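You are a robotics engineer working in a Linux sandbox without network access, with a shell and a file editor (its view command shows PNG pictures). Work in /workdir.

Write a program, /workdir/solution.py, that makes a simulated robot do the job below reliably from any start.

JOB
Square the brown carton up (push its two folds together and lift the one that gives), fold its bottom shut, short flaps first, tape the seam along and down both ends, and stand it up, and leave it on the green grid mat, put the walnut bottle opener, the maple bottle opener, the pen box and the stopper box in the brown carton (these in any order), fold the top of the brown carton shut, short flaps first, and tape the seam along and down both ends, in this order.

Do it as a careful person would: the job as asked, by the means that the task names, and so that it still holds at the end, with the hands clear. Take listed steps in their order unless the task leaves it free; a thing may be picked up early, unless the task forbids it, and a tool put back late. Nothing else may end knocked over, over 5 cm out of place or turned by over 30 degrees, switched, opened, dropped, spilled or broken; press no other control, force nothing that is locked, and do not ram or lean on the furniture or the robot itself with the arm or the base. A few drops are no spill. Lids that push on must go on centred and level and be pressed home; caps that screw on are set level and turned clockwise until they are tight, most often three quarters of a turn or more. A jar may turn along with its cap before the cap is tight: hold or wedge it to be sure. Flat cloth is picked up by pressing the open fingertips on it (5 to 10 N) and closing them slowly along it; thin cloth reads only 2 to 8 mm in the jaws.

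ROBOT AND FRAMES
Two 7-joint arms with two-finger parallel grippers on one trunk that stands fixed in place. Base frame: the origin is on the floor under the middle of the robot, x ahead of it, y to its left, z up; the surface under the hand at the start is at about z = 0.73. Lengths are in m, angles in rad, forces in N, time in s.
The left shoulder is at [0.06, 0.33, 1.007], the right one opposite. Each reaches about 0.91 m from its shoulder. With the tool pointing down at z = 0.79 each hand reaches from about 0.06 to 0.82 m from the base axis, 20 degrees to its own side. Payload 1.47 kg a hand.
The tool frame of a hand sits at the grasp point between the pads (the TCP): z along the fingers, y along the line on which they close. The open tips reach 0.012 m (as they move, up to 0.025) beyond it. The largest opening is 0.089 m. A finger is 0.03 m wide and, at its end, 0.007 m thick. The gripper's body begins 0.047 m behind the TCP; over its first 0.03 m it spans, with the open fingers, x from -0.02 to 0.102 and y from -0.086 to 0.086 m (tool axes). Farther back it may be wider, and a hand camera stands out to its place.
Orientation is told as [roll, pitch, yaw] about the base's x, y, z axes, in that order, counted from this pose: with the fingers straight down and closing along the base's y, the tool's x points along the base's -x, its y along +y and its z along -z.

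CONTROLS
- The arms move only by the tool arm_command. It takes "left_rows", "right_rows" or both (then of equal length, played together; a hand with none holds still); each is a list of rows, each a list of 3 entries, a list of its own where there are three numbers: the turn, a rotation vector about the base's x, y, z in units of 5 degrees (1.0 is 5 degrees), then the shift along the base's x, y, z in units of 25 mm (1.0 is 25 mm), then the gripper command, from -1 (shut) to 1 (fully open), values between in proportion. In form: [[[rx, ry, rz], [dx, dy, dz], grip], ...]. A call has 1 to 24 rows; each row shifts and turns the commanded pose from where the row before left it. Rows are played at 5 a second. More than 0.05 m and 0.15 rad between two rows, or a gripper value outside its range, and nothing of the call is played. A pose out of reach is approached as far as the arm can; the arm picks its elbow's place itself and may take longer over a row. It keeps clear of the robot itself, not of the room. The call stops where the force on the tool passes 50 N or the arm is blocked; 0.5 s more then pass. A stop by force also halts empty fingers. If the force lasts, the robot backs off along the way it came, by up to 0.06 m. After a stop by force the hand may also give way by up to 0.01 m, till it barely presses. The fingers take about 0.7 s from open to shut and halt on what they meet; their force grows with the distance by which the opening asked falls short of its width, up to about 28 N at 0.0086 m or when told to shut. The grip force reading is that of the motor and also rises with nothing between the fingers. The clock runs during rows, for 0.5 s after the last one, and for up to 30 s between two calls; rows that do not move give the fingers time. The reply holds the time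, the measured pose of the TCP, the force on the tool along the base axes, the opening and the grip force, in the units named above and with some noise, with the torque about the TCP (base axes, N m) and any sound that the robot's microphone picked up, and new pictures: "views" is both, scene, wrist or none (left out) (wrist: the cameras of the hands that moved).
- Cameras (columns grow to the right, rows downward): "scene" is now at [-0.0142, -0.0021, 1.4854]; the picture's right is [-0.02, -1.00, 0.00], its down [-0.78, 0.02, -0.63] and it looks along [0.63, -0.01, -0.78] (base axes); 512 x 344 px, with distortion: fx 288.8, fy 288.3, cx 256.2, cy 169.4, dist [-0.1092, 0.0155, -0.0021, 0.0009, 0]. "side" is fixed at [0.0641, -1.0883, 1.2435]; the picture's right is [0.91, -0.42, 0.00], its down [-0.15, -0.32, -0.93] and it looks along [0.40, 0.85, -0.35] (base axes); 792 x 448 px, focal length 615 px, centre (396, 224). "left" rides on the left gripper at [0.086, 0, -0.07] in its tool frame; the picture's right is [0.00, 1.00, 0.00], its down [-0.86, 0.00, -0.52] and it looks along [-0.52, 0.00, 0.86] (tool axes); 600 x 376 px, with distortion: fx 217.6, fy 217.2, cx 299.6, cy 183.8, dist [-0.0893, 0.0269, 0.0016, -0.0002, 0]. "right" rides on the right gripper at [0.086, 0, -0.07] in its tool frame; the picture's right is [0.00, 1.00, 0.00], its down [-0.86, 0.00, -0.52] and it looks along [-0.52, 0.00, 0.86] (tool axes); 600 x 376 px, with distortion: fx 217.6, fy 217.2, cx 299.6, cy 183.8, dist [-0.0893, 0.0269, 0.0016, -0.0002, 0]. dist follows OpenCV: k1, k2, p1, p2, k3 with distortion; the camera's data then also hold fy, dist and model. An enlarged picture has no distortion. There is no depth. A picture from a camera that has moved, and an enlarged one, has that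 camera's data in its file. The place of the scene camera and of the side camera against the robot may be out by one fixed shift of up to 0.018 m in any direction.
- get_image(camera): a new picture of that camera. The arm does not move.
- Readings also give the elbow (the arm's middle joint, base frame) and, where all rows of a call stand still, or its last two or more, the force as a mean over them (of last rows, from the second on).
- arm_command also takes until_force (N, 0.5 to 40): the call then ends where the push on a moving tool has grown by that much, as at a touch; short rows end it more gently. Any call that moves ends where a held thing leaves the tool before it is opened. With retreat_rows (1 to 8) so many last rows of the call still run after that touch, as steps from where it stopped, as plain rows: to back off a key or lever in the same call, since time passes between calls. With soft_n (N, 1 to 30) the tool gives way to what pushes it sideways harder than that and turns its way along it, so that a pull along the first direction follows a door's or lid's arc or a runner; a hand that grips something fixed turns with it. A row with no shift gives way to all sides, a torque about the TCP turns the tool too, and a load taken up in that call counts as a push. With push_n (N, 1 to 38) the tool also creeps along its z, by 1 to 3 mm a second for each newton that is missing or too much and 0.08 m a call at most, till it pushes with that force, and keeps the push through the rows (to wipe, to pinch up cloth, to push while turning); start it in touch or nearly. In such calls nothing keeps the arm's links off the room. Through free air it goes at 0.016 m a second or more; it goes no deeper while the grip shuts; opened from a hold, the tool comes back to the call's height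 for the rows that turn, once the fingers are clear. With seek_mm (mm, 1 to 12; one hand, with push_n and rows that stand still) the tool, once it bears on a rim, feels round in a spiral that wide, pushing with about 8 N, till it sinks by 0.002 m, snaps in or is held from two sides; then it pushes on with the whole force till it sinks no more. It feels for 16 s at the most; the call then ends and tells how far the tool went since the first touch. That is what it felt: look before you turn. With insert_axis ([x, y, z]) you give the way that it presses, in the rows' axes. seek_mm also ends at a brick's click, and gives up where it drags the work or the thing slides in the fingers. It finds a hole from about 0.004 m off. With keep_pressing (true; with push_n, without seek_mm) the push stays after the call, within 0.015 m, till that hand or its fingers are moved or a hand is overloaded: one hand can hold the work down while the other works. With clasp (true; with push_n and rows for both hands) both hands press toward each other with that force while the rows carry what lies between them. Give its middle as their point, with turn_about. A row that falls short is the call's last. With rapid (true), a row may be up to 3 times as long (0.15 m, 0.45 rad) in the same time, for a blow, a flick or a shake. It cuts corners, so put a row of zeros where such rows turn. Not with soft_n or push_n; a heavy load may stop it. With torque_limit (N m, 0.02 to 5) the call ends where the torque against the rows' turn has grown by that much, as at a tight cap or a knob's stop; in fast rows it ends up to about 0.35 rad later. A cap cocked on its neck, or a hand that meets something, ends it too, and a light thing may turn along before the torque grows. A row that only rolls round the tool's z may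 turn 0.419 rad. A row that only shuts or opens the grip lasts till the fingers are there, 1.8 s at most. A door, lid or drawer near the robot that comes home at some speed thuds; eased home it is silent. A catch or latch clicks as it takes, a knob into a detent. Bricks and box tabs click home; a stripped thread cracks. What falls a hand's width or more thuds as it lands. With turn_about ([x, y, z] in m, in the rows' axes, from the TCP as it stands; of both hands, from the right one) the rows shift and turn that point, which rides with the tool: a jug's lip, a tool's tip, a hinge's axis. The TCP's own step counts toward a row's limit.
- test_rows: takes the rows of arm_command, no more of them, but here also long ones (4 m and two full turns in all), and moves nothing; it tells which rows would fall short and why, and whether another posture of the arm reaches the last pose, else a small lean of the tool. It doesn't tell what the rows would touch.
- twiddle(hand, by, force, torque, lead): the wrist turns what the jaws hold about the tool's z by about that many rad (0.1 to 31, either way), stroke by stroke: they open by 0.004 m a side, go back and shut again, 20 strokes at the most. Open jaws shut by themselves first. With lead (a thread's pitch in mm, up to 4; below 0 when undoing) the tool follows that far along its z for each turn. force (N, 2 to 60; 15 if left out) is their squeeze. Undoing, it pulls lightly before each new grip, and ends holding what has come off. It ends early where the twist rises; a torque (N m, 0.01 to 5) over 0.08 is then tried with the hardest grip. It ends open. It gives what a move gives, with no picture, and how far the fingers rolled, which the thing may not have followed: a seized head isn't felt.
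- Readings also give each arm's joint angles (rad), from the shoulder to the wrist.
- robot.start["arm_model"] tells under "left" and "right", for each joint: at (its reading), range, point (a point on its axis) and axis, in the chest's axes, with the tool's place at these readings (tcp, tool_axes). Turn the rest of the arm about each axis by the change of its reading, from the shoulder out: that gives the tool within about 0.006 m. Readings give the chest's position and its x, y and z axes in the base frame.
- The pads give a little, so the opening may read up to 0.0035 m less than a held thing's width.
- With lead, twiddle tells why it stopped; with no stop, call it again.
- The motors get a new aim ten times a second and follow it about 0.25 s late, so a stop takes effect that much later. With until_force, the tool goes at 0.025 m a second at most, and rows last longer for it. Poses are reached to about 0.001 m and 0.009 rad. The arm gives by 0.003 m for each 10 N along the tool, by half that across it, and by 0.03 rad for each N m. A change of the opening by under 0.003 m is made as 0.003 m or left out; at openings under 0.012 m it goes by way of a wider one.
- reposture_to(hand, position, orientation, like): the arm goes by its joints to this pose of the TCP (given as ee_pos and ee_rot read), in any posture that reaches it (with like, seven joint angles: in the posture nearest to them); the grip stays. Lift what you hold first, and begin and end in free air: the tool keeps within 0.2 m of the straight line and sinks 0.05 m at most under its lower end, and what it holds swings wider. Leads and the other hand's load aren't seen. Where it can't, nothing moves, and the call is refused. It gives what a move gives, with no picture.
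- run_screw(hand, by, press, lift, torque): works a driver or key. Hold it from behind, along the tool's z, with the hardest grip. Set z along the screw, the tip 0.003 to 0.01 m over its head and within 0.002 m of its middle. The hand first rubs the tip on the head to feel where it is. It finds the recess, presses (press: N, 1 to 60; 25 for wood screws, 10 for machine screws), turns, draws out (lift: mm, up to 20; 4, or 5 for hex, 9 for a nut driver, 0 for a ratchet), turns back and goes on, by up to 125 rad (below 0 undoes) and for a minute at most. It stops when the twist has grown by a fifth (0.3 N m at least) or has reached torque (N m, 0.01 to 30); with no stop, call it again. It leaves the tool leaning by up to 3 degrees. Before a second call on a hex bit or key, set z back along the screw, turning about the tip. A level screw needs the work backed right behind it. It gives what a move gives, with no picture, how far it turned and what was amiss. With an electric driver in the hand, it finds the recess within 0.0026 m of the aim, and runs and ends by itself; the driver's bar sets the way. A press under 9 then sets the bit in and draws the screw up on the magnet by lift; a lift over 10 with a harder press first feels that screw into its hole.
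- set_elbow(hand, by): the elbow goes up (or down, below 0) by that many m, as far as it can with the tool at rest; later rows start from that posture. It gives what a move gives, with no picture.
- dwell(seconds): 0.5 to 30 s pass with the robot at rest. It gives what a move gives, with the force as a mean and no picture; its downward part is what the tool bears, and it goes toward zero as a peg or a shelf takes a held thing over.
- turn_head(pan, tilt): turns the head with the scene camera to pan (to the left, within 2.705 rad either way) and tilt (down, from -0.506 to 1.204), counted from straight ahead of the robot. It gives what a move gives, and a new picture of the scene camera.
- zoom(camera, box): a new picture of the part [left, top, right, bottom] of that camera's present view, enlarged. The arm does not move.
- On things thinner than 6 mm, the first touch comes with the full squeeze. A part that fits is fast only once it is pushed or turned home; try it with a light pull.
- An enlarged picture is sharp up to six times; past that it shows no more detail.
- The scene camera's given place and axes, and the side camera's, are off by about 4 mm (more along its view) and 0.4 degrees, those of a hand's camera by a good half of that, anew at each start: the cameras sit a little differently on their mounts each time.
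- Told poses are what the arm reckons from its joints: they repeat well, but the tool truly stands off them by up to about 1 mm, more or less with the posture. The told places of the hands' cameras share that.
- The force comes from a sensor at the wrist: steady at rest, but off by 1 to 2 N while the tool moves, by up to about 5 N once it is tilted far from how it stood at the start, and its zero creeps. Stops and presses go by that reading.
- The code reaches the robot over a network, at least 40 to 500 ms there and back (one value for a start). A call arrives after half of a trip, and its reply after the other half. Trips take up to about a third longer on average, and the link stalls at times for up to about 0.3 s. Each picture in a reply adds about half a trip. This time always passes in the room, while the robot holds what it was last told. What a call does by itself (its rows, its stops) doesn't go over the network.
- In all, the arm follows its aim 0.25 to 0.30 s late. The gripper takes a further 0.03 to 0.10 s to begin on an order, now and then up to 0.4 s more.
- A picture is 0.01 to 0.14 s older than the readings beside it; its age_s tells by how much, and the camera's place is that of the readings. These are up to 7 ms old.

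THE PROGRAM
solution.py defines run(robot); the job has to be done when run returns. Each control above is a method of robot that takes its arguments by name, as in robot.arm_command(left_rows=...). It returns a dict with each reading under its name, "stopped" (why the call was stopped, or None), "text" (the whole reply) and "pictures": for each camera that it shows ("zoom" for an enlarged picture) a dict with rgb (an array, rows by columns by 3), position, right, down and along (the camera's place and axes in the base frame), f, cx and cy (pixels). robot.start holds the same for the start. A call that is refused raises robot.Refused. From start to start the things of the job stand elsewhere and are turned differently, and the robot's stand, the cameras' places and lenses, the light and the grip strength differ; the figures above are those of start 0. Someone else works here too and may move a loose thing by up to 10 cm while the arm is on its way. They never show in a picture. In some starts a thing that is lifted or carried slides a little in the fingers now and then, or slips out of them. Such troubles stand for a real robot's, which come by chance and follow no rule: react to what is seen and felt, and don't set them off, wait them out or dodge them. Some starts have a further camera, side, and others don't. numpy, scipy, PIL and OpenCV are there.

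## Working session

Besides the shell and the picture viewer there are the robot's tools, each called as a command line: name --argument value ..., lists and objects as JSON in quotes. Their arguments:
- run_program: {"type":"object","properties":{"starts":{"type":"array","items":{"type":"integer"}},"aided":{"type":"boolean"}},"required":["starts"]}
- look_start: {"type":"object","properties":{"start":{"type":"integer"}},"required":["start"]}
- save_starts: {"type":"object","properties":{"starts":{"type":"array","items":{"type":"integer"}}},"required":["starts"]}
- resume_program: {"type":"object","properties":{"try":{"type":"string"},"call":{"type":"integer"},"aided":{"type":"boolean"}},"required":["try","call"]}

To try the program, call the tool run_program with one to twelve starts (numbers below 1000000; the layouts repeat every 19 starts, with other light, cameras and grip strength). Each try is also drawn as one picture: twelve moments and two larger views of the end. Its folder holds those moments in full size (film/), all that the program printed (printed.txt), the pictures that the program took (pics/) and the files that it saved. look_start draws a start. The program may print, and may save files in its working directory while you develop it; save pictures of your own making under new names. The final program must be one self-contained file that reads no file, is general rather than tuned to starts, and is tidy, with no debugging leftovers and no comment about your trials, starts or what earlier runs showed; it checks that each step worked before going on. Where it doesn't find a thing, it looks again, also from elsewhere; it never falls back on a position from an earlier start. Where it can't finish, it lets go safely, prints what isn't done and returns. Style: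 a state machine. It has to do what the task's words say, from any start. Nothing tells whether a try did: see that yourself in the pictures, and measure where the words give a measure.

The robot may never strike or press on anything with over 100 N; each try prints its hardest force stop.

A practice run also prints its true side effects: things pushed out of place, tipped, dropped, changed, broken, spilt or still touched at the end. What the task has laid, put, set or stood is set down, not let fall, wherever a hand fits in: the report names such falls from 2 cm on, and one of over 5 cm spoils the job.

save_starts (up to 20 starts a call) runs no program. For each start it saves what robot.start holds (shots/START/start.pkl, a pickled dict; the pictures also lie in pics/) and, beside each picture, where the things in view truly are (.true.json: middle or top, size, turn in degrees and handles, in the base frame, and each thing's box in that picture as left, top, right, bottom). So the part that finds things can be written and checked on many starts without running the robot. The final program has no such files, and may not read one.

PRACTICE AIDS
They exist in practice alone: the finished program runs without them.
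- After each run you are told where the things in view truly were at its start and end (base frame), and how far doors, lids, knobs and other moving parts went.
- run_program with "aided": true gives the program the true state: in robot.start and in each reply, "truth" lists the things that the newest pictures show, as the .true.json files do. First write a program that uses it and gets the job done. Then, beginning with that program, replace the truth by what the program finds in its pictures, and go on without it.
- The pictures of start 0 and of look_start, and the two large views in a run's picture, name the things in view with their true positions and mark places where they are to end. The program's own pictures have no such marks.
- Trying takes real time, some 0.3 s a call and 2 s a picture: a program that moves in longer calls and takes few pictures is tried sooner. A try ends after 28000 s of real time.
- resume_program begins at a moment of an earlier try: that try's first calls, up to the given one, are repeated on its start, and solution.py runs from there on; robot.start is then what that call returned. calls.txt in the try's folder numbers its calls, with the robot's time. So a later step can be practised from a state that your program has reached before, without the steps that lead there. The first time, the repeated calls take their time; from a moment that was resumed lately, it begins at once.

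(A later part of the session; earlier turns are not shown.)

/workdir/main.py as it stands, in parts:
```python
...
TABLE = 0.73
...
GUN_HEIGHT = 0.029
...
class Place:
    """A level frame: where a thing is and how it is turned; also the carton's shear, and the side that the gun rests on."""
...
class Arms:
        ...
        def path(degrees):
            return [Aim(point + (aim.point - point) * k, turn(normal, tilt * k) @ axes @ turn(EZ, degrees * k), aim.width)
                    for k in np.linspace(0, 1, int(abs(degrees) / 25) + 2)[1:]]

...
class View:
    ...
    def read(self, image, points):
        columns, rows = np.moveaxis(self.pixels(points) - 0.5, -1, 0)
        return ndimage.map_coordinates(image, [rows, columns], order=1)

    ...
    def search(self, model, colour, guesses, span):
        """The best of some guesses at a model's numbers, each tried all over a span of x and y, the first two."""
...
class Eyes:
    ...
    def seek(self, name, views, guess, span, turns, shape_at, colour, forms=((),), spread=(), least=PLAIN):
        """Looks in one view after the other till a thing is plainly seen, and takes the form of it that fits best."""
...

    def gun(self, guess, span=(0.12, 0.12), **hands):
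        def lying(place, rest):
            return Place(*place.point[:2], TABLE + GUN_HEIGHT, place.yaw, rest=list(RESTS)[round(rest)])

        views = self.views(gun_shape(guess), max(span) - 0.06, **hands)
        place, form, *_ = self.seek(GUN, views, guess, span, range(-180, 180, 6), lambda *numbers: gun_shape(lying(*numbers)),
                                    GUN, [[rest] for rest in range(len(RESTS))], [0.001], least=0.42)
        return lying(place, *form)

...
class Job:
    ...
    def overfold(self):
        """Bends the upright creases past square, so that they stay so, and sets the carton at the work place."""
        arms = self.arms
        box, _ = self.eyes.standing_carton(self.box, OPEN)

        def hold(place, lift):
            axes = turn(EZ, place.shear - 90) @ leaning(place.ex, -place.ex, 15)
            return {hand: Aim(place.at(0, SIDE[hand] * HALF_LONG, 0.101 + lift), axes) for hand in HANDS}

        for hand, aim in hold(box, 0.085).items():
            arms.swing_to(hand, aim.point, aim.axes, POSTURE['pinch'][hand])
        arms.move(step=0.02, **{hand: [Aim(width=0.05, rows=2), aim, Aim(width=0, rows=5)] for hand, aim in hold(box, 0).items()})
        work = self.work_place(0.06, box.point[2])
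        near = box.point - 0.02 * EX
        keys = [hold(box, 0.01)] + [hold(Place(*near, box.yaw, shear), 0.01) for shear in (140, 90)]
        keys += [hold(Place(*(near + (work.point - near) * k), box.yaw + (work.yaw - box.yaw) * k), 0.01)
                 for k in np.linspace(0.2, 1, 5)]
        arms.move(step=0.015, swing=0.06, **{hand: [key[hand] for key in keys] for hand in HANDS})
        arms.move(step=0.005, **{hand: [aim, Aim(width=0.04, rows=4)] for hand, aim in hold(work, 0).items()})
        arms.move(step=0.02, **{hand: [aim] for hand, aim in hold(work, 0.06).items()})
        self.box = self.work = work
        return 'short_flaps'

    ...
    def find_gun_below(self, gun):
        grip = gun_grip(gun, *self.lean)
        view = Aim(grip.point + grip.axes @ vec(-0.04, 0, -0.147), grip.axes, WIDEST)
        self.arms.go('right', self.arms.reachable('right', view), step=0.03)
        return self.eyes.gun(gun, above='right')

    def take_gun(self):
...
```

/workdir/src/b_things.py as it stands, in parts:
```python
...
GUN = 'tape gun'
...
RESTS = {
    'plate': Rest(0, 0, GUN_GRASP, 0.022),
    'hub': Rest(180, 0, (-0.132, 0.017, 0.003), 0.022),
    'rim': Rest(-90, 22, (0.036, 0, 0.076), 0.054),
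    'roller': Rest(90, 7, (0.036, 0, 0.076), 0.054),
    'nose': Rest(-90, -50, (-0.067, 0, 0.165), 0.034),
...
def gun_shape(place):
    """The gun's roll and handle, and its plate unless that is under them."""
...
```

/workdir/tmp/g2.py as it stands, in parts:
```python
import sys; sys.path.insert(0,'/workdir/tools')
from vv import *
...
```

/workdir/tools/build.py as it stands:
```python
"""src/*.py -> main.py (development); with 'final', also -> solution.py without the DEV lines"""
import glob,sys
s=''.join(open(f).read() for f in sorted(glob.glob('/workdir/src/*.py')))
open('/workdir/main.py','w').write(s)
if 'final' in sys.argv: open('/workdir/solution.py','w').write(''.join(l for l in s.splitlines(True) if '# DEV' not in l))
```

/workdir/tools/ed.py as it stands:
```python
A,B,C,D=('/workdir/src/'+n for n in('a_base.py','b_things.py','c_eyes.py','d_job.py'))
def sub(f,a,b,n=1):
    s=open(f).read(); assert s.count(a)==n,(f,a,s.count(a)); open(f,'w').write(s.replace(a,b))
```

```bash
cd /workdir && tools/py - <<'E'
import sys; sys.path.insert(0,'/workdir/tools')
from ed import *
sub(C,'''    def gun(self, guess, span=(0.12, 0.12), **hands):
        def lying(place, rest):
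            return Place(*place.point[:2], TABLE + GUN_HEIGHT, place.yaw, rest=list(RESTS)[round(rest)])

        views = self.views(gun_shape(guess), max(span) - 0.06, **hands)
        place, form, *_ = self.seek(GUN, views, guess, span, range(-180, 180, 6), lambda *numbers: gun_shape(lying(*numbers)),
                                    GUN, [[rest] for rest in range(len(RESTS))], [0.001], least=0.42)
''','''    def gun(self, guess, span=(0.12, 0.12), rests=tuple(RESTS), **hands):
        def lying(place, rest):
            return Place(*place.point[:2], TABLE + GUN_HEIGHT, place.yaw, rest=rests[round(rest)])

        views = self.views(gun_shape(guess), max(0.03, max(span) - 0.06), **hands)
        place, form, *_ = self.seek(GUN, views, guess, span, range(-180, 180, 6), lambda *numbers: gun_shape(lying(*numbers)),
                                    GUN, [[rest] for rest in range(len(rests))], [0.001], least=0.42)
''')
sub(D,'''        return self.eyes.gun(gun, above='right')
''','''        if abs(RESTS[gun.rest].rolled) == 90:
            # From straight above, the ways in which the gun may stand on edge look alike.
            return self.eyes.gun(gun, (0.025, 0.025), [gun.rest], above='right')
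        return self.eyes.gun(gun, above='right')
''')
E
python3 tools/build.py; for s in 186 187 185; do echo "--- $s"; grep "^==\| lw\|see standing" runs/091_start$s/log.txt | sed -E 's/ [LR]\[[^]]*\] F(\[[^]]*\])/ \1/g; s/ q\[[^]]*\] e\[[^]]*\]//' | awk '/== overfold/{f=1} /== take_gun/{exit} f' | cut -c1-170; done
```

```text
--- 186
== overfold
   see standing carton scene 1 q85 n226 [58, 0, 0, -1, -1] err [ 1.7 -2.1] 0.3 sh58
50 overfold:1217 t133 [0.4 2.5 0.3] w4 [-0.2 -2.9 0.0] w4 lw58 c[0.477, -0.12, 0.854] y-90.0 t90
51 overfold:1223 t139 [-2.9 -2.4 -1.2] w4 [3.5 2.8 0.0] w4 lw135 c[0.469, -0.217, 0.864] y-90.0 t90
52 overfold:1223 t144 [0.4 0.1 -0.8] w4 [0.2 0.0 -0.3] w4 lw90 c[0.474, -0.171, 0.864] y-75.0 t90
53 overfold:1224 t147 [0.5 0.0 -0.3] w40 [0.1 -0.1 0.3] w40 lw88 c[0.474, -0.17, 0.854] y-75.0 t90
== short_flaps
   see standing carton scene 1 q80/66 n166 [89, -2, 2, -2, 0] err [ 1.2 -2. ] -0.3 sh89
60 short_flaps:1258 t164 [0.3 0.9 4.6] w0 [0.0 -1.0 4.3] w89 lb53 lw87 rb51 c[0.474, -0.169, 0.854] y-75.0 t90
61 short_flaps:1261 t166 [-2.2 3.3 6.2] w0 r4N lb85 lw88 rb52 c[0.475, -0.171, 0.854] y-75.0 t90
62 short_flaps:1262 t170 l3N [0.7 -2.8 4.5] w89 lb90 lw88 rb90 c[0.475, -0.171, 0.854] y-75.0 t90
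63 short_flaps:1263 t172 [-0.6 -0.1 0.4] w0 r5N lb90 lw88 rb90 c[0.474, -0.171, 0.854] y-75.0 t90
== long_flaps
64 long_flaps:1307 t176 [-1.4 0.8 3.3] w4 r4N fb17 lb90 lw87 rb90 c[0.474, -0.17, 0.854] y-75.0 t90
65 long_flaps:1308 t180 [-1.6 1.6 0.4] w4 r4N fb67 lb90 lw87 rb91 c[0.473, -0.17, 0.854] y-75.0 t90
66 long_flaps:1306 t185 [0.4 1.7 1.3] w70 fb67 lb89 lw87 rb87 c[0.473, -0.171, 0.854] y-75.0 t90
67 long_flaps:1307 t189 [-1.2 2.6 2.9] w4 bb16 fb67 lb89 lw87 rb87 c[0.474, -0.171, 0.854] y-75.0 t90
68 long_flaps:1308 t192 [-2.5 2.4 4.5] w4 bb67 fb67 lb89 lw88 rb89 c[0.475, -0.171, 0.854] y-75.0 t90
69 long_flaps:1309 t194 [1.2 -2.0 2.6] w4 [-1.7 4.1 4.0] w4 bb41 fb42 lb88 lw87 rb88 c[0.474, -0.171, 0.854] y-75.0 t90
70 long_flaps:1310 t197 [-1.3 -0.2 0.5] w30 [0.6 1.8 1.2] w30 bb32 fb38 lb88 lw87 rb88 c[0.474, -0.171, 0.854] y-75.0 t90
== shut
   see standing carton scene 1 q90/55 n247 [88, 36, 59, 32, 62] err [ 1.  -1.9] -0.2 sh88
74 shut:1327 t213 [-1.2 -0.3 10.1] w40 bb88 fb88 lb89 lw87 rb89 c[0.475, -0.171, 0.854] y-75.0 t90
75 press_flaps:1333 t215 [-1.8 0.5 13.2] w40 bb89 fb90 lb89 lw87 rb89 c[0.475, -0.171, 0.854] y-75.0 t90
76 press_flaps:1333 t217 [-1.9 0.5 15.6] w40 bb90 fb90 lb90 lw87 rb90 c[0.475, -0.171, 0.854] y-75.0 t90
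--- 187
== overfold
   see standing carton scene 1 q73 n154 [58, 0, 0, -2, -3] err [ 2.4 -1.3] 0.6 sh58
59 overfold:1217 t139 [0.1 0.9 0.3] w4 [0.0 -1.5 -0.3] w4 lw57 c[0.476, -0.122, 0.854] y-90.0 t90
60 overfold:1223 t144 [-4.1 -2.0 -1.3] w4 [3.8 2.2 -0.7] w4 lw135 c[0.469, -0.219, 0.864] y-90.0 t90
61 overfold:1223 t149 [-0.3 0.4 -0.7] w4 [0.3 -0.3 -0.7] w4 lw89 c[0.473, -0.171, 0.864] y-75.0 t90
62 overfold:1224 t152 [-0.1 0.2 -0.1] w40 [0.1 0.0 -0.1] w40 lw89 c[0.473, -0.172, 0.854] y-75.0 t90
== short_flaps
   see standing carton scene 1 q85/70 n176 [90, -2, 0, -2, 0] err [ 2.  -0.7] -0.2 sh89
69 short_flaps:1258 t166 [0.2 0.0 4.5] w0 [1.4 -1.3 3.7] w89 lb52 lw88 rb51 c[0.474, -0.172, 0.854] y-75.0 t90
70 short_flaps:1261 t169 [0.3 2.5 7.1] w0 r3N lb86 lw88 rb51 c[0.474, -0.173, 0.854] y-75.0 t90
71 short_flaps:1262 t171 l5N [0.6 -2.3 3.9] w89 lb91 lw88 rb90 c[0.474, -0.173, 0.854] y-75.0 t90
72 short_flaps:1263 t174 [0.9 -1.4 1.3] w0 r4N lb90 lw88 rb90 c[0.474, -0.173, 0.854] y-75.0 t90
== long_flaps
73 long_flaps:1307 t178 [2.6 -2.4 2.0] w4 r4N bb-2 fb16 lb91 lw88 rb90 c[0.475, -0.17, 0.854] y-75.0 t90
74 long_flaps:1308 t181 [0.8 -1.7 3.5] w4 r4N bb-2 fb67 lb90 lw88 rb90 c[0.474, -0.17, 0.854] y-75.0 t90
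75 long_flaps:1306 t186 l6N [0.1 0.6 0.3] w70 bb-2 fb67 lb89 lw88 rb87 c[0.476, -0.17, 0.854] y-75.0 t90
76 long_flaps:1307 t189 l6N [-0.9 1.6 1.3] w4 bb17 fb67 lb89 lw87 rb87 c[0.475, -0.17, 0.854] y-75.0 t90
77 long_flaps:1308 t192 l6N [-0.6 0.9 2.4] w4 bb67 fb67 lb89 lw88 rb89 c[0.476, -0.171, 0.854] y-75.0 t90
78 long_flaps:1309 t194 [2.4 -2.3 1.2] w4 [-0.7 0.4 1.0] w4 bb41 fb41 lb88 lw87 rb88 c[0.475, -0.171, 0.854] y-75.0 t90
79 long_flaps:1310 t197 [2.1 -2.5 1.6] w30 [0.4 0.8 -0.4] w30 bb32 fb38 lb88 lw87 rb88 c[0.475, -0.171, 0.854] y-75.0 t90
== shut
   see standing carton scene 1 q83/58 n201 [88, 36, 57, 32, 52] err [ 1.5 -1.3] -0.1 sh88
83 shut:1327 t212 [1.5 -2.9 10.8] w41 bb88 fb88 lb89 lw87 rb89 c[0.475, -0.171, 0.854] y-75.0 t90
84 press_flaps:1333 t214 [0.5 -0.8 14.9] w38 bb89 fb90 lb89 lw87 rb89 c[0.476, -0.171, 0.854] y-75.0 t90
--- 185
== overfold
   see standing carton scene 1 q72 n141 [57, 0, 0, -2, -1] err [ 1.4 -1.3] 0.5 sh57
59 overfold:1217 t137 [0.4 -0.5 0.1] w4 [-0.1 0.4 0.2] w4 lw57 c[0.474, -0.139, 0.854] y-90.0 t90
60 overfold:1223 t143 [-0.3 -3.4 -0.2] w4 [0.5 3.4 -0.4] w4 lw134 c[0.464, -0.234, 0.864] y-91.0 t90
61 overfold:1223 t148 [0.5 -1.4 -0.1] w4 [-0.3 1.1 -0.8] w4 lw90 c[0.474, -0.17, 0.864] y-76.0 t90
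62 overfold:1224 t151 [0.4 0.1 0.0] w40 [0.1 -0.3 -0.1] w40 lw90 c[0.473, -0.17, 0.854] y-75.0 t90
== short_flaps
   see standing carton scene 1 q84/69 n178 [91, -2, 0, -3, -1] err [ 1.4 -0.2] -0.4 sh90
69 short_flaps:1258 t165 [0.5 1.2 3.7] w0 [0.7 -1.0 4.1] w89 lb51 lw89 rb51 c[0.474, -0.17, 0.854] y-75.0 t90
70 short_flaps:1261 t167 [-0.6 3.4 5.7] w0 r4N lb84 lw89 rb52 c[0.474, -0.171, 0.854] y-75.0 t90
71 short_flaps:1262 t170 [-0.1 -3.1 4.2] w89 lb91 lw89 rb91 c[0.474, -0.171, 0.854] y-75.0 t90
== long_flaps
73 long_flaps:1307 t176 [0.5 -0.3 1.8] w4 r4N bb-2 fb17 lb91 lw89 rb91 c[0.475, -0.169, 0.854] y-76.0 t90
74 long_flaps:1308 t179 [1.3 1.7 0.8] w4 r4N bb-2 fb67 lb91 lw89 rb91 c[0.475, -0.169, 0.854] y-76.0 t90
75 long_flaps:1306 t184 [-0.6 0.0 -0.3] w70 bb-2 fb67 lb88 lw89 rb88 c[0.474, -0.17, 0.854] y-76.0 t90
76 long_flaps:1307 t187 [0.1 -0.1 2.9] w4 bb17 fb67 lb88 lw89 rb88 c[0.474, -0.169, 0.854] y-76.0 t90
77 long_flaps:1308 t190 [-1.7 0.0 3.6] w4 bb67 fb67 lb88 lw89 rb88 c[0.474, -0.169, 0.854] y-76.0 t90
78 long_flaps:1309 t192 [1.4 -0.8 -0.7] w4 [-0.7 1.0 3.1] w4 bb42 fb42 lb86 lw89 rb86 c[0.474, -0.169, 0.854] y-76.0 t90
79 long_flaps:1310 t194 [0.9 -0.1 -0.6] w30 [-0.5 0.0 0.1] w30 bb32 fb35 lb85 lw89 rb85 c[0.474, -0.17, 0.854] y-76.0 t90
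== shut
   see standing carton scene 1 q83/56 n205 [90, 34, 60, 32, 55] err [ 0.3 -0.4] -0.3 sh90
83 shut:1327 t210 [1.0 -0.8 9.2] w40 bb87 fb88 lb89 lw89 rb89 c[0.476, -0.17, 0.854] y-76.0 t90
84 press_flaps:1333 t211 [0.7 -0.5 11.4] w40 bb89 fb90 lb89 lw89 rb89 c[0.476, -0.17, 0.854] y-76.0 t90
85 press_flaps:1333 t212 [-0.7 0.3 14.7] w40 bb89 fb90 lb90 lw89 rb90 c[0.476, -0.17, 0.854] y-76.0 t90
```

```bash
cd /workdir && for d in runs/0{79,83,91}_*; do awk -v d=$d '/== overfold/{f=1} /== take_gun/{exit} f&&match($0,/ lw[0-9]+/){v=substr($0,RSTART+3,RLENGTH-3)+0; if(v>m)m=v; l=v} /overfold.*!J/{j=j" "$0} END{printf "%s %d->%d%s | ", substr(d,15), m,l,(j?" J!":"")}' $d/log.txt; done; echo; grep -h "overfold" runs/091_start18[5-7]/log.txt | cut -c1-220 | head -20
```

```text
152 135->89 | 153 135->89 | 154 135->89 | 155 133->89 | 156 133->89 | 157 134->89 | 158 135->89 | 159 135->90 | 160 134->89 | 161 135->90 | 162 133->89 | 163 133->89 | 164 135->90 | 165 0->0 | 166 134->89 | 167 134->89 | 168 134->89 | 169 134->89 | 170 135->89 | 171 134->89 | 172 134->89 | 173 135->89 | 174 134->89 | 175 135->90 | 176 134->89 | 177 135->89 | 178 134->89 | 179 134->89 | 180 135->89 | 181 134->89 | 182 134->89 | 183 135->89 | 184 135->89 | 185 134->89 | 186 135->87 | 187 135->87 | 
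== overfold
57 overfold:1216 t131 L[0.54 -0.07 1.041] F[0.2 0.2 0.1] w40 q[0.4 0.3 0.4 1.5 -0.2 1.1 0.2] e[0.18 0.26 1.27] 
58 overfold:1216 t133 R[0.542 -0.292 1.04] F[0.1 0.2 -0.2] w50 q[0.2 -0.1 -0.0 2.0 -0.2 1.0 0.8] e[0.07 -0.33 1.3] 
59 overfold:1217 t137 L[0.54 -0.068 0.955] F[0.4 -0.5 0.1] w4 R[0.541 -0.293 0.955] F[-0.1 0.4 0.2] w4 lw57 c[0.474, -0.139, 0.854] y-90.0 t90
60 overfold:1223 t143 L[0.521 -0.07 0.964] F[-0.3 -3.4 -0.2] w4 R[0.522 -0.292 0.965] F[0.5 3.4 -0.4] w4 lw134 c[0.464, -0.234, 0.864] y-91.0 t90
61 overfold:1223 t148 L[0.522 -0.042 0.965] F[0.5 -1.4 -0.1] w4 R[0.578 -0.258 0.965] F[-0.3 1.1 -0.8] w4 lw90 c[0.474, -0.17, 0.864] y-76.0 t90
62 overfold:1224 t151 L[0.521 -0.042 0.955] F[0.4 0.1 0.0] w40 R[0.578 -0.258 0.955] F[0.1 -0.3 -0.1] w40 lw90 c[0.473, -0.17, 0.854] y-75.0 t90
63 overfold:1225 t152 L[0.521 -0.041 1.014] F[0.6 -0.2 0.0] w40 R[0.579 -0.259 1.014] F[-0.1 -0.4 -0.3] w40 
== overfold
48 overfold:1216 t126 L[0.546 -0.048 1.04] F[0.3 0.0 0.3] w40 q[0.3 0.3 0.4 1.6 -0.2 1.1 0.2] e[0.18 0.27 1.27] 
49 overfold:1216 t128 R[0.544 -0.272 1.04] F[-0.1 -0.6 -0.3] w50 q[0.2 -0.1 -0.0 2.0 -0.2 1.1 0.8] e[0.08 -0.33 1.3] 
50 overfold:1217 t133 L[0.545 -0.048 0.955] F[0.4 2.5 0.3] w4 R[0.545 -0.274 0.956] F[-0.2 -2.9 0.0] w4 lw58 c[0.477, -0.12, 0.854] y-90.0 t90
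51 overfold:1223 t139 L[0.524 -0.051 0.965] F[-2.9 -2.4 -1.2] w4 R[0.528 -0.272 0.965] F[3.5 2.8 0.0] w4 lw135 c[0.469, -0.217, 0.864] y-90.0 t90
52 overfold:1223 t144 L[0.522 -0.042 0.965] F[0.4 0.1 -0.8] w4 R[0.58 -0.259 0.966] F[0.2 0.0 -0.3] w4 lw90 c[0.474, -0.171, 0.864] y-75.0 t90
53 overfold:1224 t147 L[0.522 -0.042 0.955] F[0.5 0.0 -0.3] w40 R[0.58 -0.259 0.956] F[0.1 -0.1 0.3] w40 lw88 c[0.474, -0.17, 0.854] y-75.0 t90
54 overfold:1225 t148 L[0.521 -0.042 1.015] F[0.1 0.2 -0.5] w40 R[0.58 -0.259 1.015] F[0.3 0.1 0.1] w40 
== overfold
57 overfold:1216 t132 L[0.544 -0.05 1.04] F[0.1 -0.1 0.2] w40 q[0.3 0.3 0.5 1.6 -0.2 1.1 0.2] e[0.18 0.27 1.27] 
58 overfold:1216 t134 R[0.544 -0.274 1.039] F[0.3 0.1 -0.3] w50 q[0.2 -0.1 -0.0 2.0 -0.2 1.1 0.8] e[0.08 -0.33 1.3] 
59 overfold:1217 t139 L[0.544 -0.051 0.955] F[0.1 0.9 0.3] w4 R[0.544 -0.275 0.955] F[0.0 -1.5 -0.3] w4 lw57 c[0.476, -0.122, 0.854] y-90.0 t90
```

```bash
cd /workdir && tools/py - <<'E'
import sys; sys.path.insert(0,'/workdir/tools')
from ed import *
sub(D,"for shear in (140, 90)]","for shear in (146, 90)]")
E
python3 tools/build.py; python3 -m pyflakes main.py 2>&1 | head; python3 -m pycodestyle --version 2>&1 | head -1; awk '{l=length($0); if(l>120) c++; if(l>130) d++} END{print c,d}' main.py; tools/py - <<'E'
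import ast,re,collections
s=open('main.py').read(); t=ast.parse(s)
names=collections.Counter(re.findall(r'[A-Za-z_]\w*',s))
print([n for n,c in names.items() if c==1 and (n.isupper() or re.search(r'def '+n+r'\b|self\.'+n+r' =|\b'+n+r' = ',s))])
for c in t.body:
    for f in (c.body if isinstance(c,ast.ClassDef) else [c]):
        if isinstance(f,ast.FunctionDef) and not ast.get_docstring(f): print(f.name,f.end_lineno-f.lineno,end='; ')
E
echo; awk 'length($0)>120{print FILENAME":"FNR": "length($0)}' src/*.py | tr '\n' ' '; cat tools/build.py
```

```text
python3.13: No module named pyflakes
python3.13: No module named pycodestyle
49 13
['TCP', 'MULTILINE', 'INTER_NEAREST', 'run']
vec 1; unit 1; sin 1; cos 1; turn 1; turn_vector 1; __init__ 3; at 1; local 1; __init__ 6; forward 9; room 1; __init__ 1; __init__ 9; pose 2; force 1; width 1; joints 1; sync 1; check_loads 4; _check_arrival 6; go 1; shift 1; release 2; park 2; rectangle 1; prism 2; mat_shape 1; good_shape 3; gun_moved 2; __init__ 10; correct 2; _table_tint 7; pixels 7; read 2; misses 2; __init__ 4; view 4; glance 1; face_table 1; good 3; gun 7; __init__ 18; stage 1; step 8; review_mat 3; review_gun 5; review_goods 4; find_good 1; find_things 4; obstacles 2; press_flaps 1; find_gun_below 7; take_gun 27; draw_gun 3; put_gun 15; turn_over 8; pick 26; draw_good 3; to_hub 2; look_in 2; go_on 6; finish 3; run 3; 
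src/a_base.py:86: 124 src/a_base.py:225: 128 src/a_base.py:271: 129 src/a_base.py:337: 122 src/a_base.py:352: 122 src/b_things.py:13: 122 src/c_eyes.py:16: 128 src/c_eyes.py:284: 126 src/c_eyes.py:299: 126 src/c_eyes.py:342: 122 src/c_eyes.py:352: 121 src/c_eyes.py:353: 126 src/d_job.py:70: 135 src/d_job.py:143: 124 src/d_job.py:184: 124 src/d_job.py:202: 122 src/d_job.py:213: 129 src/d_job.py:219: 132 src/d_job.py:237: 121 src/d_job.py:285: 130 src/d_job.py:310: 121 src/d_job.py:315: 122 src/d_job.py:318: 131 src/d_job.py:334: 130 src/d_job.py:363: 137 src/d_job.py:380: 129 src/d_job.py:384: 128 src/d_job.py:387: 126 src/d_job.py:391: 132 src/d_job.py:424: 123 src/d_job.py:428: 129 src/d_job.py:444: 133 src/d_job.py:467: 131 src/d_job.py:549: 129 src/d_job.py:575: 124 src/d_job.py:604: 122 src/d_job.py:623: 136 src/d_job.py:633: 139 src/d_job.py:647: 132 src/d_job.py:653: 123 src/d_job.py:664: 130 src/d_job.py:673: 138 src/d_job.py:691: 128 src/d_job.py:739: 139 src/d_job.py:769: 129 src/d_job.py:791: 123 src/d_job.py:841: 122 src/d_job.py:907: 121 src/d_job.py:929: 135 """src/*.py -> main.py (development); with 'final', also -> solution.py without the DEV lines"""
import glob,sys
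s=''.join(open(f).read() for f in sorted(glob.glob('/workdir/src/*.py')))
open('/workdir/main.py','w').write(s)
if 'final' in sys.argv: open('/workdir/solution.py','w').write(''.join(l for l in s.splitlines(True) if '# DEV' not in l))
```

```bash
cd /workdir && for d in runs/0{69,75,79,83,91}_*; do grep -h "^!!" $d/log.txt | uniq | head -12; done | sed -E 's/by [0-9.]+ m//; s/(maple|walnut) bottle opener|pen box|stopper box/GOOD/; s/row [0-9]+.*//' | cut -c1-110 | sort | uniq -c | sort -rn | head -40; ls -d runs/0{69,75,79,83,91}_* | wc -l
```

```text
     52 !! The job is done.
      9 !! pick: the left hand did not get hold of the GOOD
      7 !! pick: the GOOD slipped out of the left hand
      7 !! pick: a hand met something on its way
      7 !! lift_gun: the tape gun slipped out of the right hand
      6 !! put_gun: the tape gun slipped out of the right hand
      6 !! first_end: the tape gun slipped out of the right hand
      4 !! leave_seam: the tape gun slipped out of the right hand
      3 !! stow: the GOOD slipped out of the left hand
      3 !! review_gun: the tape gun was not found
      3 !! lift_gun: the tape gun is not in the fingers as it should be
      3 !! lift_gun: the tape gun has turned in the fingers
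      2 !! take_gun: the right hand did not get hold of the tape gun
      2 !! Not done: put the GOOD in; put the walnut bottle opener in; put the pen box in; fold and tape its top
      2 !! Not done: fold and tape its top; leave the tape gun in its place
      2 !! Not done: fold and tape its bottom; stand it up on the mat; put the GOOD in; put the stopper box in; put th
      1 !! the GOOD fell over the carton and is not on the table
      1 !! take_gun: a hand met something on its way
      1 !! stow: the left hand met something on its way into the carton
      1 !! stow: the GOOD met something on its way into the carton
      1 !! stow: the GOOD met something on its way down
      1 !! square: stopped in 
      1 !! shift_carton: it found no way there; nothing moved
      1 !! pick: the GOOD was not found
      1 !! pick: the GOOD is out of reach
      1 !! pick: the GOOD has been moved
      1 !! overfold: the standing carton was not found
      1 !! flip_gun: the tape gun slipped out of the right hand
      1 !! first_end: the tape gun has turned in the fingers
      1 !! fetch: the GOOD slipped out of the left hand
      1 !! Not done: square the carton; fold and tape its bottom; stand it up on the mat; put the GOOD in; put the sto
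      1 !! Not done: put the GOOD in; put the pen box in; fold and tape its top
60
```

```bash
cd /workdir && python3 tools/dry.py 2>&1 | tail -22 | cut -c1-200; cat solution.py
```

```text
0 [ 0.55 -0.15] 44 [] 
1 [ 0.55 -0.15] 44 [] 
2 [ 0.596 -0.192] 47 ['drag', 'fetch sto'] square:1124 lreach -0.003; square:1127 lreach 0.007; square:1163 lreach -0.003; square:1168 lreach 0.003; upend:1198 lreach 0.003; upend:1200 lreach 0.005; l
3 [ 0.55 -0.15] 47 ['drag'] 
4 [ 0.55 -0.1 ] 46 [] 
5 [ 0.55 -0.15] 44 [] 
6 [ 0.55 -0.15] 47 ['fetch sto'] 
7 [ 0.596 -0.15 ] 45 ['drag'] 
8 [ 0.55 -0.15] 45 [] 
9 [ 0.55  -0.179] 45 ['drag'] 
10 [ 0.528 -0.1  ] 48 ['drag'] 
11 [ 0.55 -0.1 ] 47 [] picksto:1681 lreach 0.005
12 [ 0.55 -0.17] 48 ['fetch sto'] 
13 [ 0.55 -0.15] 46 ['fetch sto'] 
14 [ 0.55 -0.15] 45 ['drag'] 
15 [ 0.55 -0.15] 46 ['fetch sto'] 
16 [ 0.55 -0.15] 48 ['drag', 'fetch sto'] pickpen:1681 lreach 0.006
17 [ 0.55  -0.165] 44 [] 
18 [ 0.596 -0.15 ] 46 ['fetch pen'] 
import sys; sys.path.insert(0,'/workdir')
from dev import *
def run(robot): drive(robot,snaps=False)
```

run_program --starts '[188,189,190,191,192,193,194,195,196,197,198,199]' --aided true

```text
start 188: the program ran to its end; ended at 892 s after 394 calls; force stops 0; side effects: none; picture: runs/092_start188/film.png
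truly, at the start (base frame, m): brown carton middle [0.558, -0.138, 0.732], turned -100.0 degrees; green grid mat top [0.538, -0.21, 0.73], turned -90.0 degrees; walnut bottle opener middle [0.436, 0.069, 0.741], turned -105.0 degrees; brown carton inside top [0.516, -0.13, 0.808], turned -100.0 degrees; maple bottle opener middle [0.436, 0.166, 0.741], turned -80.0 degrees; pen box middle [0.614, 0.157, 0.743], turned 104.0 degrees; stopper box middle [0.677, 0.031, 0.749], turned -78.0 degrees; brown carton back wall middle [0.532, -0.285, 0.741], turned to 178.0 degrees (shut 90.0, open 0.0); brown carton back bottom flap middle [0.447, -0.27, 0.741], turned to 0.0 degrees (shut 90.0, open 0.0); brown carton right bottom flap middle [0.444, -0.306, 0.734], turned to -0.0 degrees (shut 90.0, open 0.0); brown carton back top flap middle [0.617, -0.3, 0.741], turned to 0.0 degrees (shut 90.0, open 0.0); brown carton front bottom flap middle [0.473, -0.123, 0.732], turned to 0.0 degrees (shut 90.0, open 0.0); brown carton left wall middle [0.564, -0.103, 0.738], turned to 2.0 degrees (shut 90.0, open 0.0); brown carton left bottom flap middle [0.483, -0.089, 0.738], turned to 0.0 degrees (shut 90.0, open 0.0); brown carton front top flap middle [0.643, -0.153, 0.732], turned to 0.0 degrees (shut 90.0, open 0.0); brown carton left top flap middle [0.645, -0.117, 0.738], turned to 0.0 degrees (shut 90.0, open 0.0)
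truly, at the end (base frame, m): brown carton middle [0.614, -0.147, 0.78], turned -76.0 degrees; green grid mat top [0.538, -0.21, 0.73], turned -90.0 degrees; walnut bottle opener middle [0.54, -0.21, 0.77], turned -160.0 degrees; brown carton inside top [0.54, -0.165, 0.738], turned -76.0 degrees; maple bottle opener middle [0.54, -0.211, 0.748], turned -158.0 degrees; pen box middle [0.532, -0.195, 0.794], turned 20.0 degrees; stopper box middle [0.56, -0.11, 0.756], turned -70.0 degrees; red tape gun middle [0.562, -0.522, 0.759], turned 5.0 degrees; catcher bottom middle [0.588, 0.627, 0.762], turned -90.0 degrees; notched catcher side middle [0.588, 0.675, 0.766], turned -90.0 degrees
truly, parts that move: brown carton back wall turns from 90 (shut) to 0 (open) degrees: 178 at the start, 45 to 178 on the way, 90.2 at the end; brown carton back bottom flap turns from 90 (shut) to 0 (open) degrees: 0 at the start, -14.1 to 90.3 on the way, 90 at the end; brown carton right bottom flap turns from 90 (shut) to 0 (open) degrees: -0 at the start, -0 to 90.3 on the way, 89.7 at the end; brown carton back top flap turns from 90 (shut) to 0 (open) degrees: 0 at the start, -1.8 to 90.3 on the way, 90.1 at the end; brown carton front bottom flap turns from 90 (shut) to 0 (open) degrees: 0 at the start, 0 to 90.3 on the way, 90 at the end; brown carton left wall turns from 90 (shut) to 0 (open) degrees: 2 at the start, 2 to 135 on the way, 89.8 at the end; brown carton left bottom flap turns from 90 (shut) to 0 (open) degrees: 0 at the start, 0 to 90.9 on the way, 89.7 at the end; brown carton front top flap turns from 90 (shut) to 0 (open) degrees: 0 at the start, -1.2 to 90.3 on the way, 90.1 at the end
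0:survey 11:find_things 16:make_room 17:square 36:upend 45:overfold 54:short_flaps 63:long_flaps 71:shut 76:take_gun 84:lift_gun 89:first_end 109:seam 116:last_end 122:down_end 128:leave_seam 134:put_gun 144:check_tape 152:turn_over 168:seek_good 175:pick 182:stow 194:pick !! pick: the stopper box slipped out of the left hand
202:review_goods 202:review_carton 207:seek_good 214:pick 221:stow 234:pick 241:stow 255:pick 262:stow 275:short_flaps 284:long_flaps 292:shut 297:take_gun 305:lift_gun 310:first_end 330:seam 341:last_end 346:down_end 353:leave_seam 359:put_gun !! put_gun: the tape gun slipped out of the right hand
362:review_gun 366:take_gun 375:put_gun 384:check_tape 392:finish !! The job is done.
real 947

start 189: the program ran to its end; ended at 1087 s after 443 calls; force stops 0; side effects: none; picture: runs/092_start189/film.png
truly, at the start (base frame, m): brown carton middle [0.569, -0.18, 0.732], turned -88.0 degrees; green grid mat top [0.638, -0.16, 0.73], turned -90.0 degrees; walnut bottle opener middle [0.507, 0.111, 0.741], turned -171.0 degrees; brown carton inside top [0.527, -0.182, 0.808], turned -88.0 degrees; maple bottle opener middle [0.622, 0.179, 0.741], turned 17.0 degrees; pen box middle [0.778, 0.112, 0.743], turned 176.0 degrees; stopper box middle [0.52, 0.267, 0.749], turned -86.0 degrees; brown carton left bottom flap middle [0.486, -0.149, 0.738], turned to 0.0 degrees (shut 90.0, open 0.0); brown carton front bottom flap middle [0.483, -0.184, 0.732], turned to 0.0 degrees (shut 90.0, open 0.0); brown carton back bottom flap middle [0.49, -0.334, 0.741], turned to 0.0 degrees (shut 90.0, open 0.0); brown carton left wall middle [0.568, -0.145, 0.738], turned to 2.0 degrees (shut 90.0, open 0.0); brown carton right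 bottom flap middle [0.495, -0.369, 0.734], turned to -0.0 degrees (shut 90.0, open 0.0); brown carton back wall middle [0.576, -0.33, 0.741], turned to 178.0 degrees (shut 90.0, open 0.0); brown carton right wall middle [0.577, -0.365, 0.734], turned to 2.0 degrees (shut 90.0, open 0.0); brown carton left top flap middle [0.65, -0.142, 0.738], turned to 0.0 degrees (shut 90.0, open 0.0); brown carton front top flap middle [0.656, -0.177, 0.732], turned to 0.0 degrees (shut 90.0, open 0.0)
truly, at the end (base frame, m): brown carton middle [0.663, -0.132, 0.78], turned -77.0 degrees; green grid mat top [0.638, -0.16, 0.73], turned -90.0 degrees; walnut bottle opener middle [0.588, -0.193, 0.77], turned -161.0 degrees; brown carton inside top [0.589, -0.149, 0.738], turned -77.0 degrees; maple bottle opener middle [0.589, -0.195, 0.748], turned 22.0 degrees; pen box middle [0.579, -0.176, 0.794], turned -160.0 degrees; stopper box middle [0.609, -0.09, 0.756], turned -70.0 degrees
truly, parts that move: brown carton left bottom flap turns from 90 (shut) to 0 (open) degrees: 0 at the start, -0.2 to 91.6 on the way, 89.7 at the end; brown carton front bottom flap turns from 90 (shut) to 0 (open) degrees: 0 at the start, 0 to 90.3 on the way, 90 at the end; brown carton back bottom flap turns from 90 (shut) to 0 (open) degrees: 0 at the start, -14.1 to 90.3 on the way, 90 at the end; brown carton left wall turns from 90 (shut) to 0 (open) degrees: 2 at the start, 2 to 135 on the way, 89.7 at the end; brown carton right bottom flap turns from 90 (shut) to 0 (open) degrees: -0 at the start, -0.7 to 91.7 on the way, 89.7 at the end; brown carton back wall turns from 90 (shut) to 0 (open) degrees: 178 at the start, 45 to 178 on the way, 90.3 at the end; brown carton right wall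 turns from 90 (shut) to 0 (open) degrees: 2 at the start, 2 to 135 on the way, 89.7 at the end; brown carton left top flap turns from 90 (shut) to 0 (open) degrees: 0 at the start, -1.4 to 91 on the way, 89.9 at the end
0:survey 11:find_things 16:make_room 17:square 36:upend 46:overfold 55:short_flaps 64:long_flaps 72:shut 77:take_gun 85:lift_gun 90:first_end 111:seam 119:last_end 124:down_end 131:leave_seam 136:put_gun 146:check_tape 154:turn_over 170:seek_good 177:pick 184:stow 196:pick !! pick: a hand met something on its way
202:review_goods 202:review_carton 207:seek_good 214:pick !! pick: the stopper box slipped out of the left hand
222:review_goods 222:review_carton 227:seek_good 234:pick 241:stow 254:pick 261:stow 275:pick 282:fetch 290:pick 297:stow 312:short_flaps 321:long_flaps 329:shut 334:take_gun 342:lift_gun 347:first_end 366:seam 374:last_end 379:down_end 384:leave_seam !! leave_seam: the tape gun slipped out of the right hand
390:leave_seam 391:review_gun 395:take_gun 402:flip_gun 411:review_gun 415:take_gun 424:put_gun 433:check_tape 441:finish !! The job is done.
real 1082

start 190: the program ran to its end; ended at 807 s after 353 calls; force stops 0; side effects: none; picture: runs/092_start190/film.png
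truly, at the start (base frame, m): brown carton middle [0.532, -0.108, 0.732], turned -69.0 degrees; green grid mat top [0.588, -0.16, 0.73], turned -90.0 degrees; walnut bottle opener middle [0.511, 0.105, 0.741], turned 102.0 degrees; brown carton inside top [0.493, -0.123, 0.808], turned -69.0 degrees; maple bottle opener middle [0.489, 0.262, 0.741], turned -11.0 degrees; pen box middle [0.639, 0.276, 0.743], turned 44.0 degrees; stopper box middle [0.688, 0.111, 0.749], turned 45.0 degrees; brown carton back wall middle [0.586, -0.247, 0.741], turned to 178.0 degrees (shut 90.0, open 0.0); brown carton back bottom flap middle [0.506, -0.279, 0.741], turned to 0.0 degrees (shut 90.0, open 0.0); brown carton front bottom flap middle [0.452, -0.139, 0.732], turned to 0.0 degrees (shut 90.0, open 0.0); brown carton left wall middle [0.52, -0.075, 0.738], turned to 2.0 degrees (shut 90.0, open 0.0); brown carton left bottom flap middle [0.443, -0.105, 0.738], turned to 0.0 degrees (shut 90.0, open 0.0); brown carton right wall middle [0.599, -0.28, 0.734], turned to 2.0 degrees (shut 90.0, open 0.0); brown carton right bottom flap middle [0.522, -0.31, 0.734], turned to -0.0 degrees (shut 90.0, open 0.0); brown carton back top flap middle [0.667, -0.216, 0.741], turned to 0.0 degrees (shut 90.0, open 0.0); brown carton front top flap middle [0.613, -0.076, 0.732], turned to 0.0 degrees (shut 90.0, open 0.0)
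truly, at the end (base frame, m): brown carton middle [0.615, -0.131, 0.78], turned -77.0 degrees; green grid mat top [0.588, -0.16, 0.73], turned -90.0 degrees; walnut bottle opener middle [0.537, -0.183, 0.77], turned 16.0 degrees; brown carton inside top [0.54, -0.148, 0.738], turned -77.0 degrees; maple bottle opener middle [0.538, -0.188, 0.748], turned -158.0 degrees; pen box middle [0.531, -0.17, 0.793], turned 21.0 degrees; stopper box middle [0.563, -0.09, 0.756], turned -70.0 degrees
truly, parts that move: brown carton back wall turns from 90 (shut) to 0 (open) degrees: 178 at the start, 45 to 178 on the way, 90.2 at the end; brown carton back bottom flap turns from 90 (shut) to 0 (open) degrees: 0 at the start, -13.4 to 90.3 on the way, 90 at the end; brown carton front bottom flap turns from 90 (shut) to 0 (open) degrees: 0 at the start, 0 to 90.3 on the way, 90 at the end; brown carton left wall turns from 90 (shut) to 0 (open) degrees: 2 at the start, 2 to 135 on the way, 89.8 at the end; brown carton left bottom flap turns from 90 (shut) to 0 (open) degrees: 0 at the start, -0.3 to 91.7 on the way, 89.7 at the end; brown carton right wall turns from 90 (shut) to 0 (open) degrees: 2 at the start, 2 to 135 on the way, 89.8 at the end; brown carton right bottom flap turns from 90 (shut) to 0 (open) degrees: -0 at the start, -0.6 to 92.1 on the way, 89.7 at the end; brown carton back top flap turns from 90 (shut) to 0 (open) degrees: 0 at the start, -1.9 to 90.3 on the way, 90.1 at the end
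0:survey 13:find_things 18:make_room 19:square 38:upend 48:overfold 57:short_flaps 66:long_flaps 74:shut 79:take_gun 87:lift_gun 92:first_end 112:seam 119:last_end 124:down_end 130:leave_seam 135:put_gun 145:check_tape 153:turn_over 169:seek_good 176:pick 183:stow 195:pick 202:stow 215:pick 222:stow 234:pick 241:stow 254:short_flaps 263:long_flaps 271:shut 276:take_gun 284:lift_gun 289:first_end 309:seam 319:last_end 323:down_end 328:leave_seam 333:put_gun 343:check_tape 351:finish !! The job is done.
real 833

start 191: the program ran to its end; ended at 811 s after 353 calls; force stops 0; side effects: none; picture: runs/092_start191/film.png
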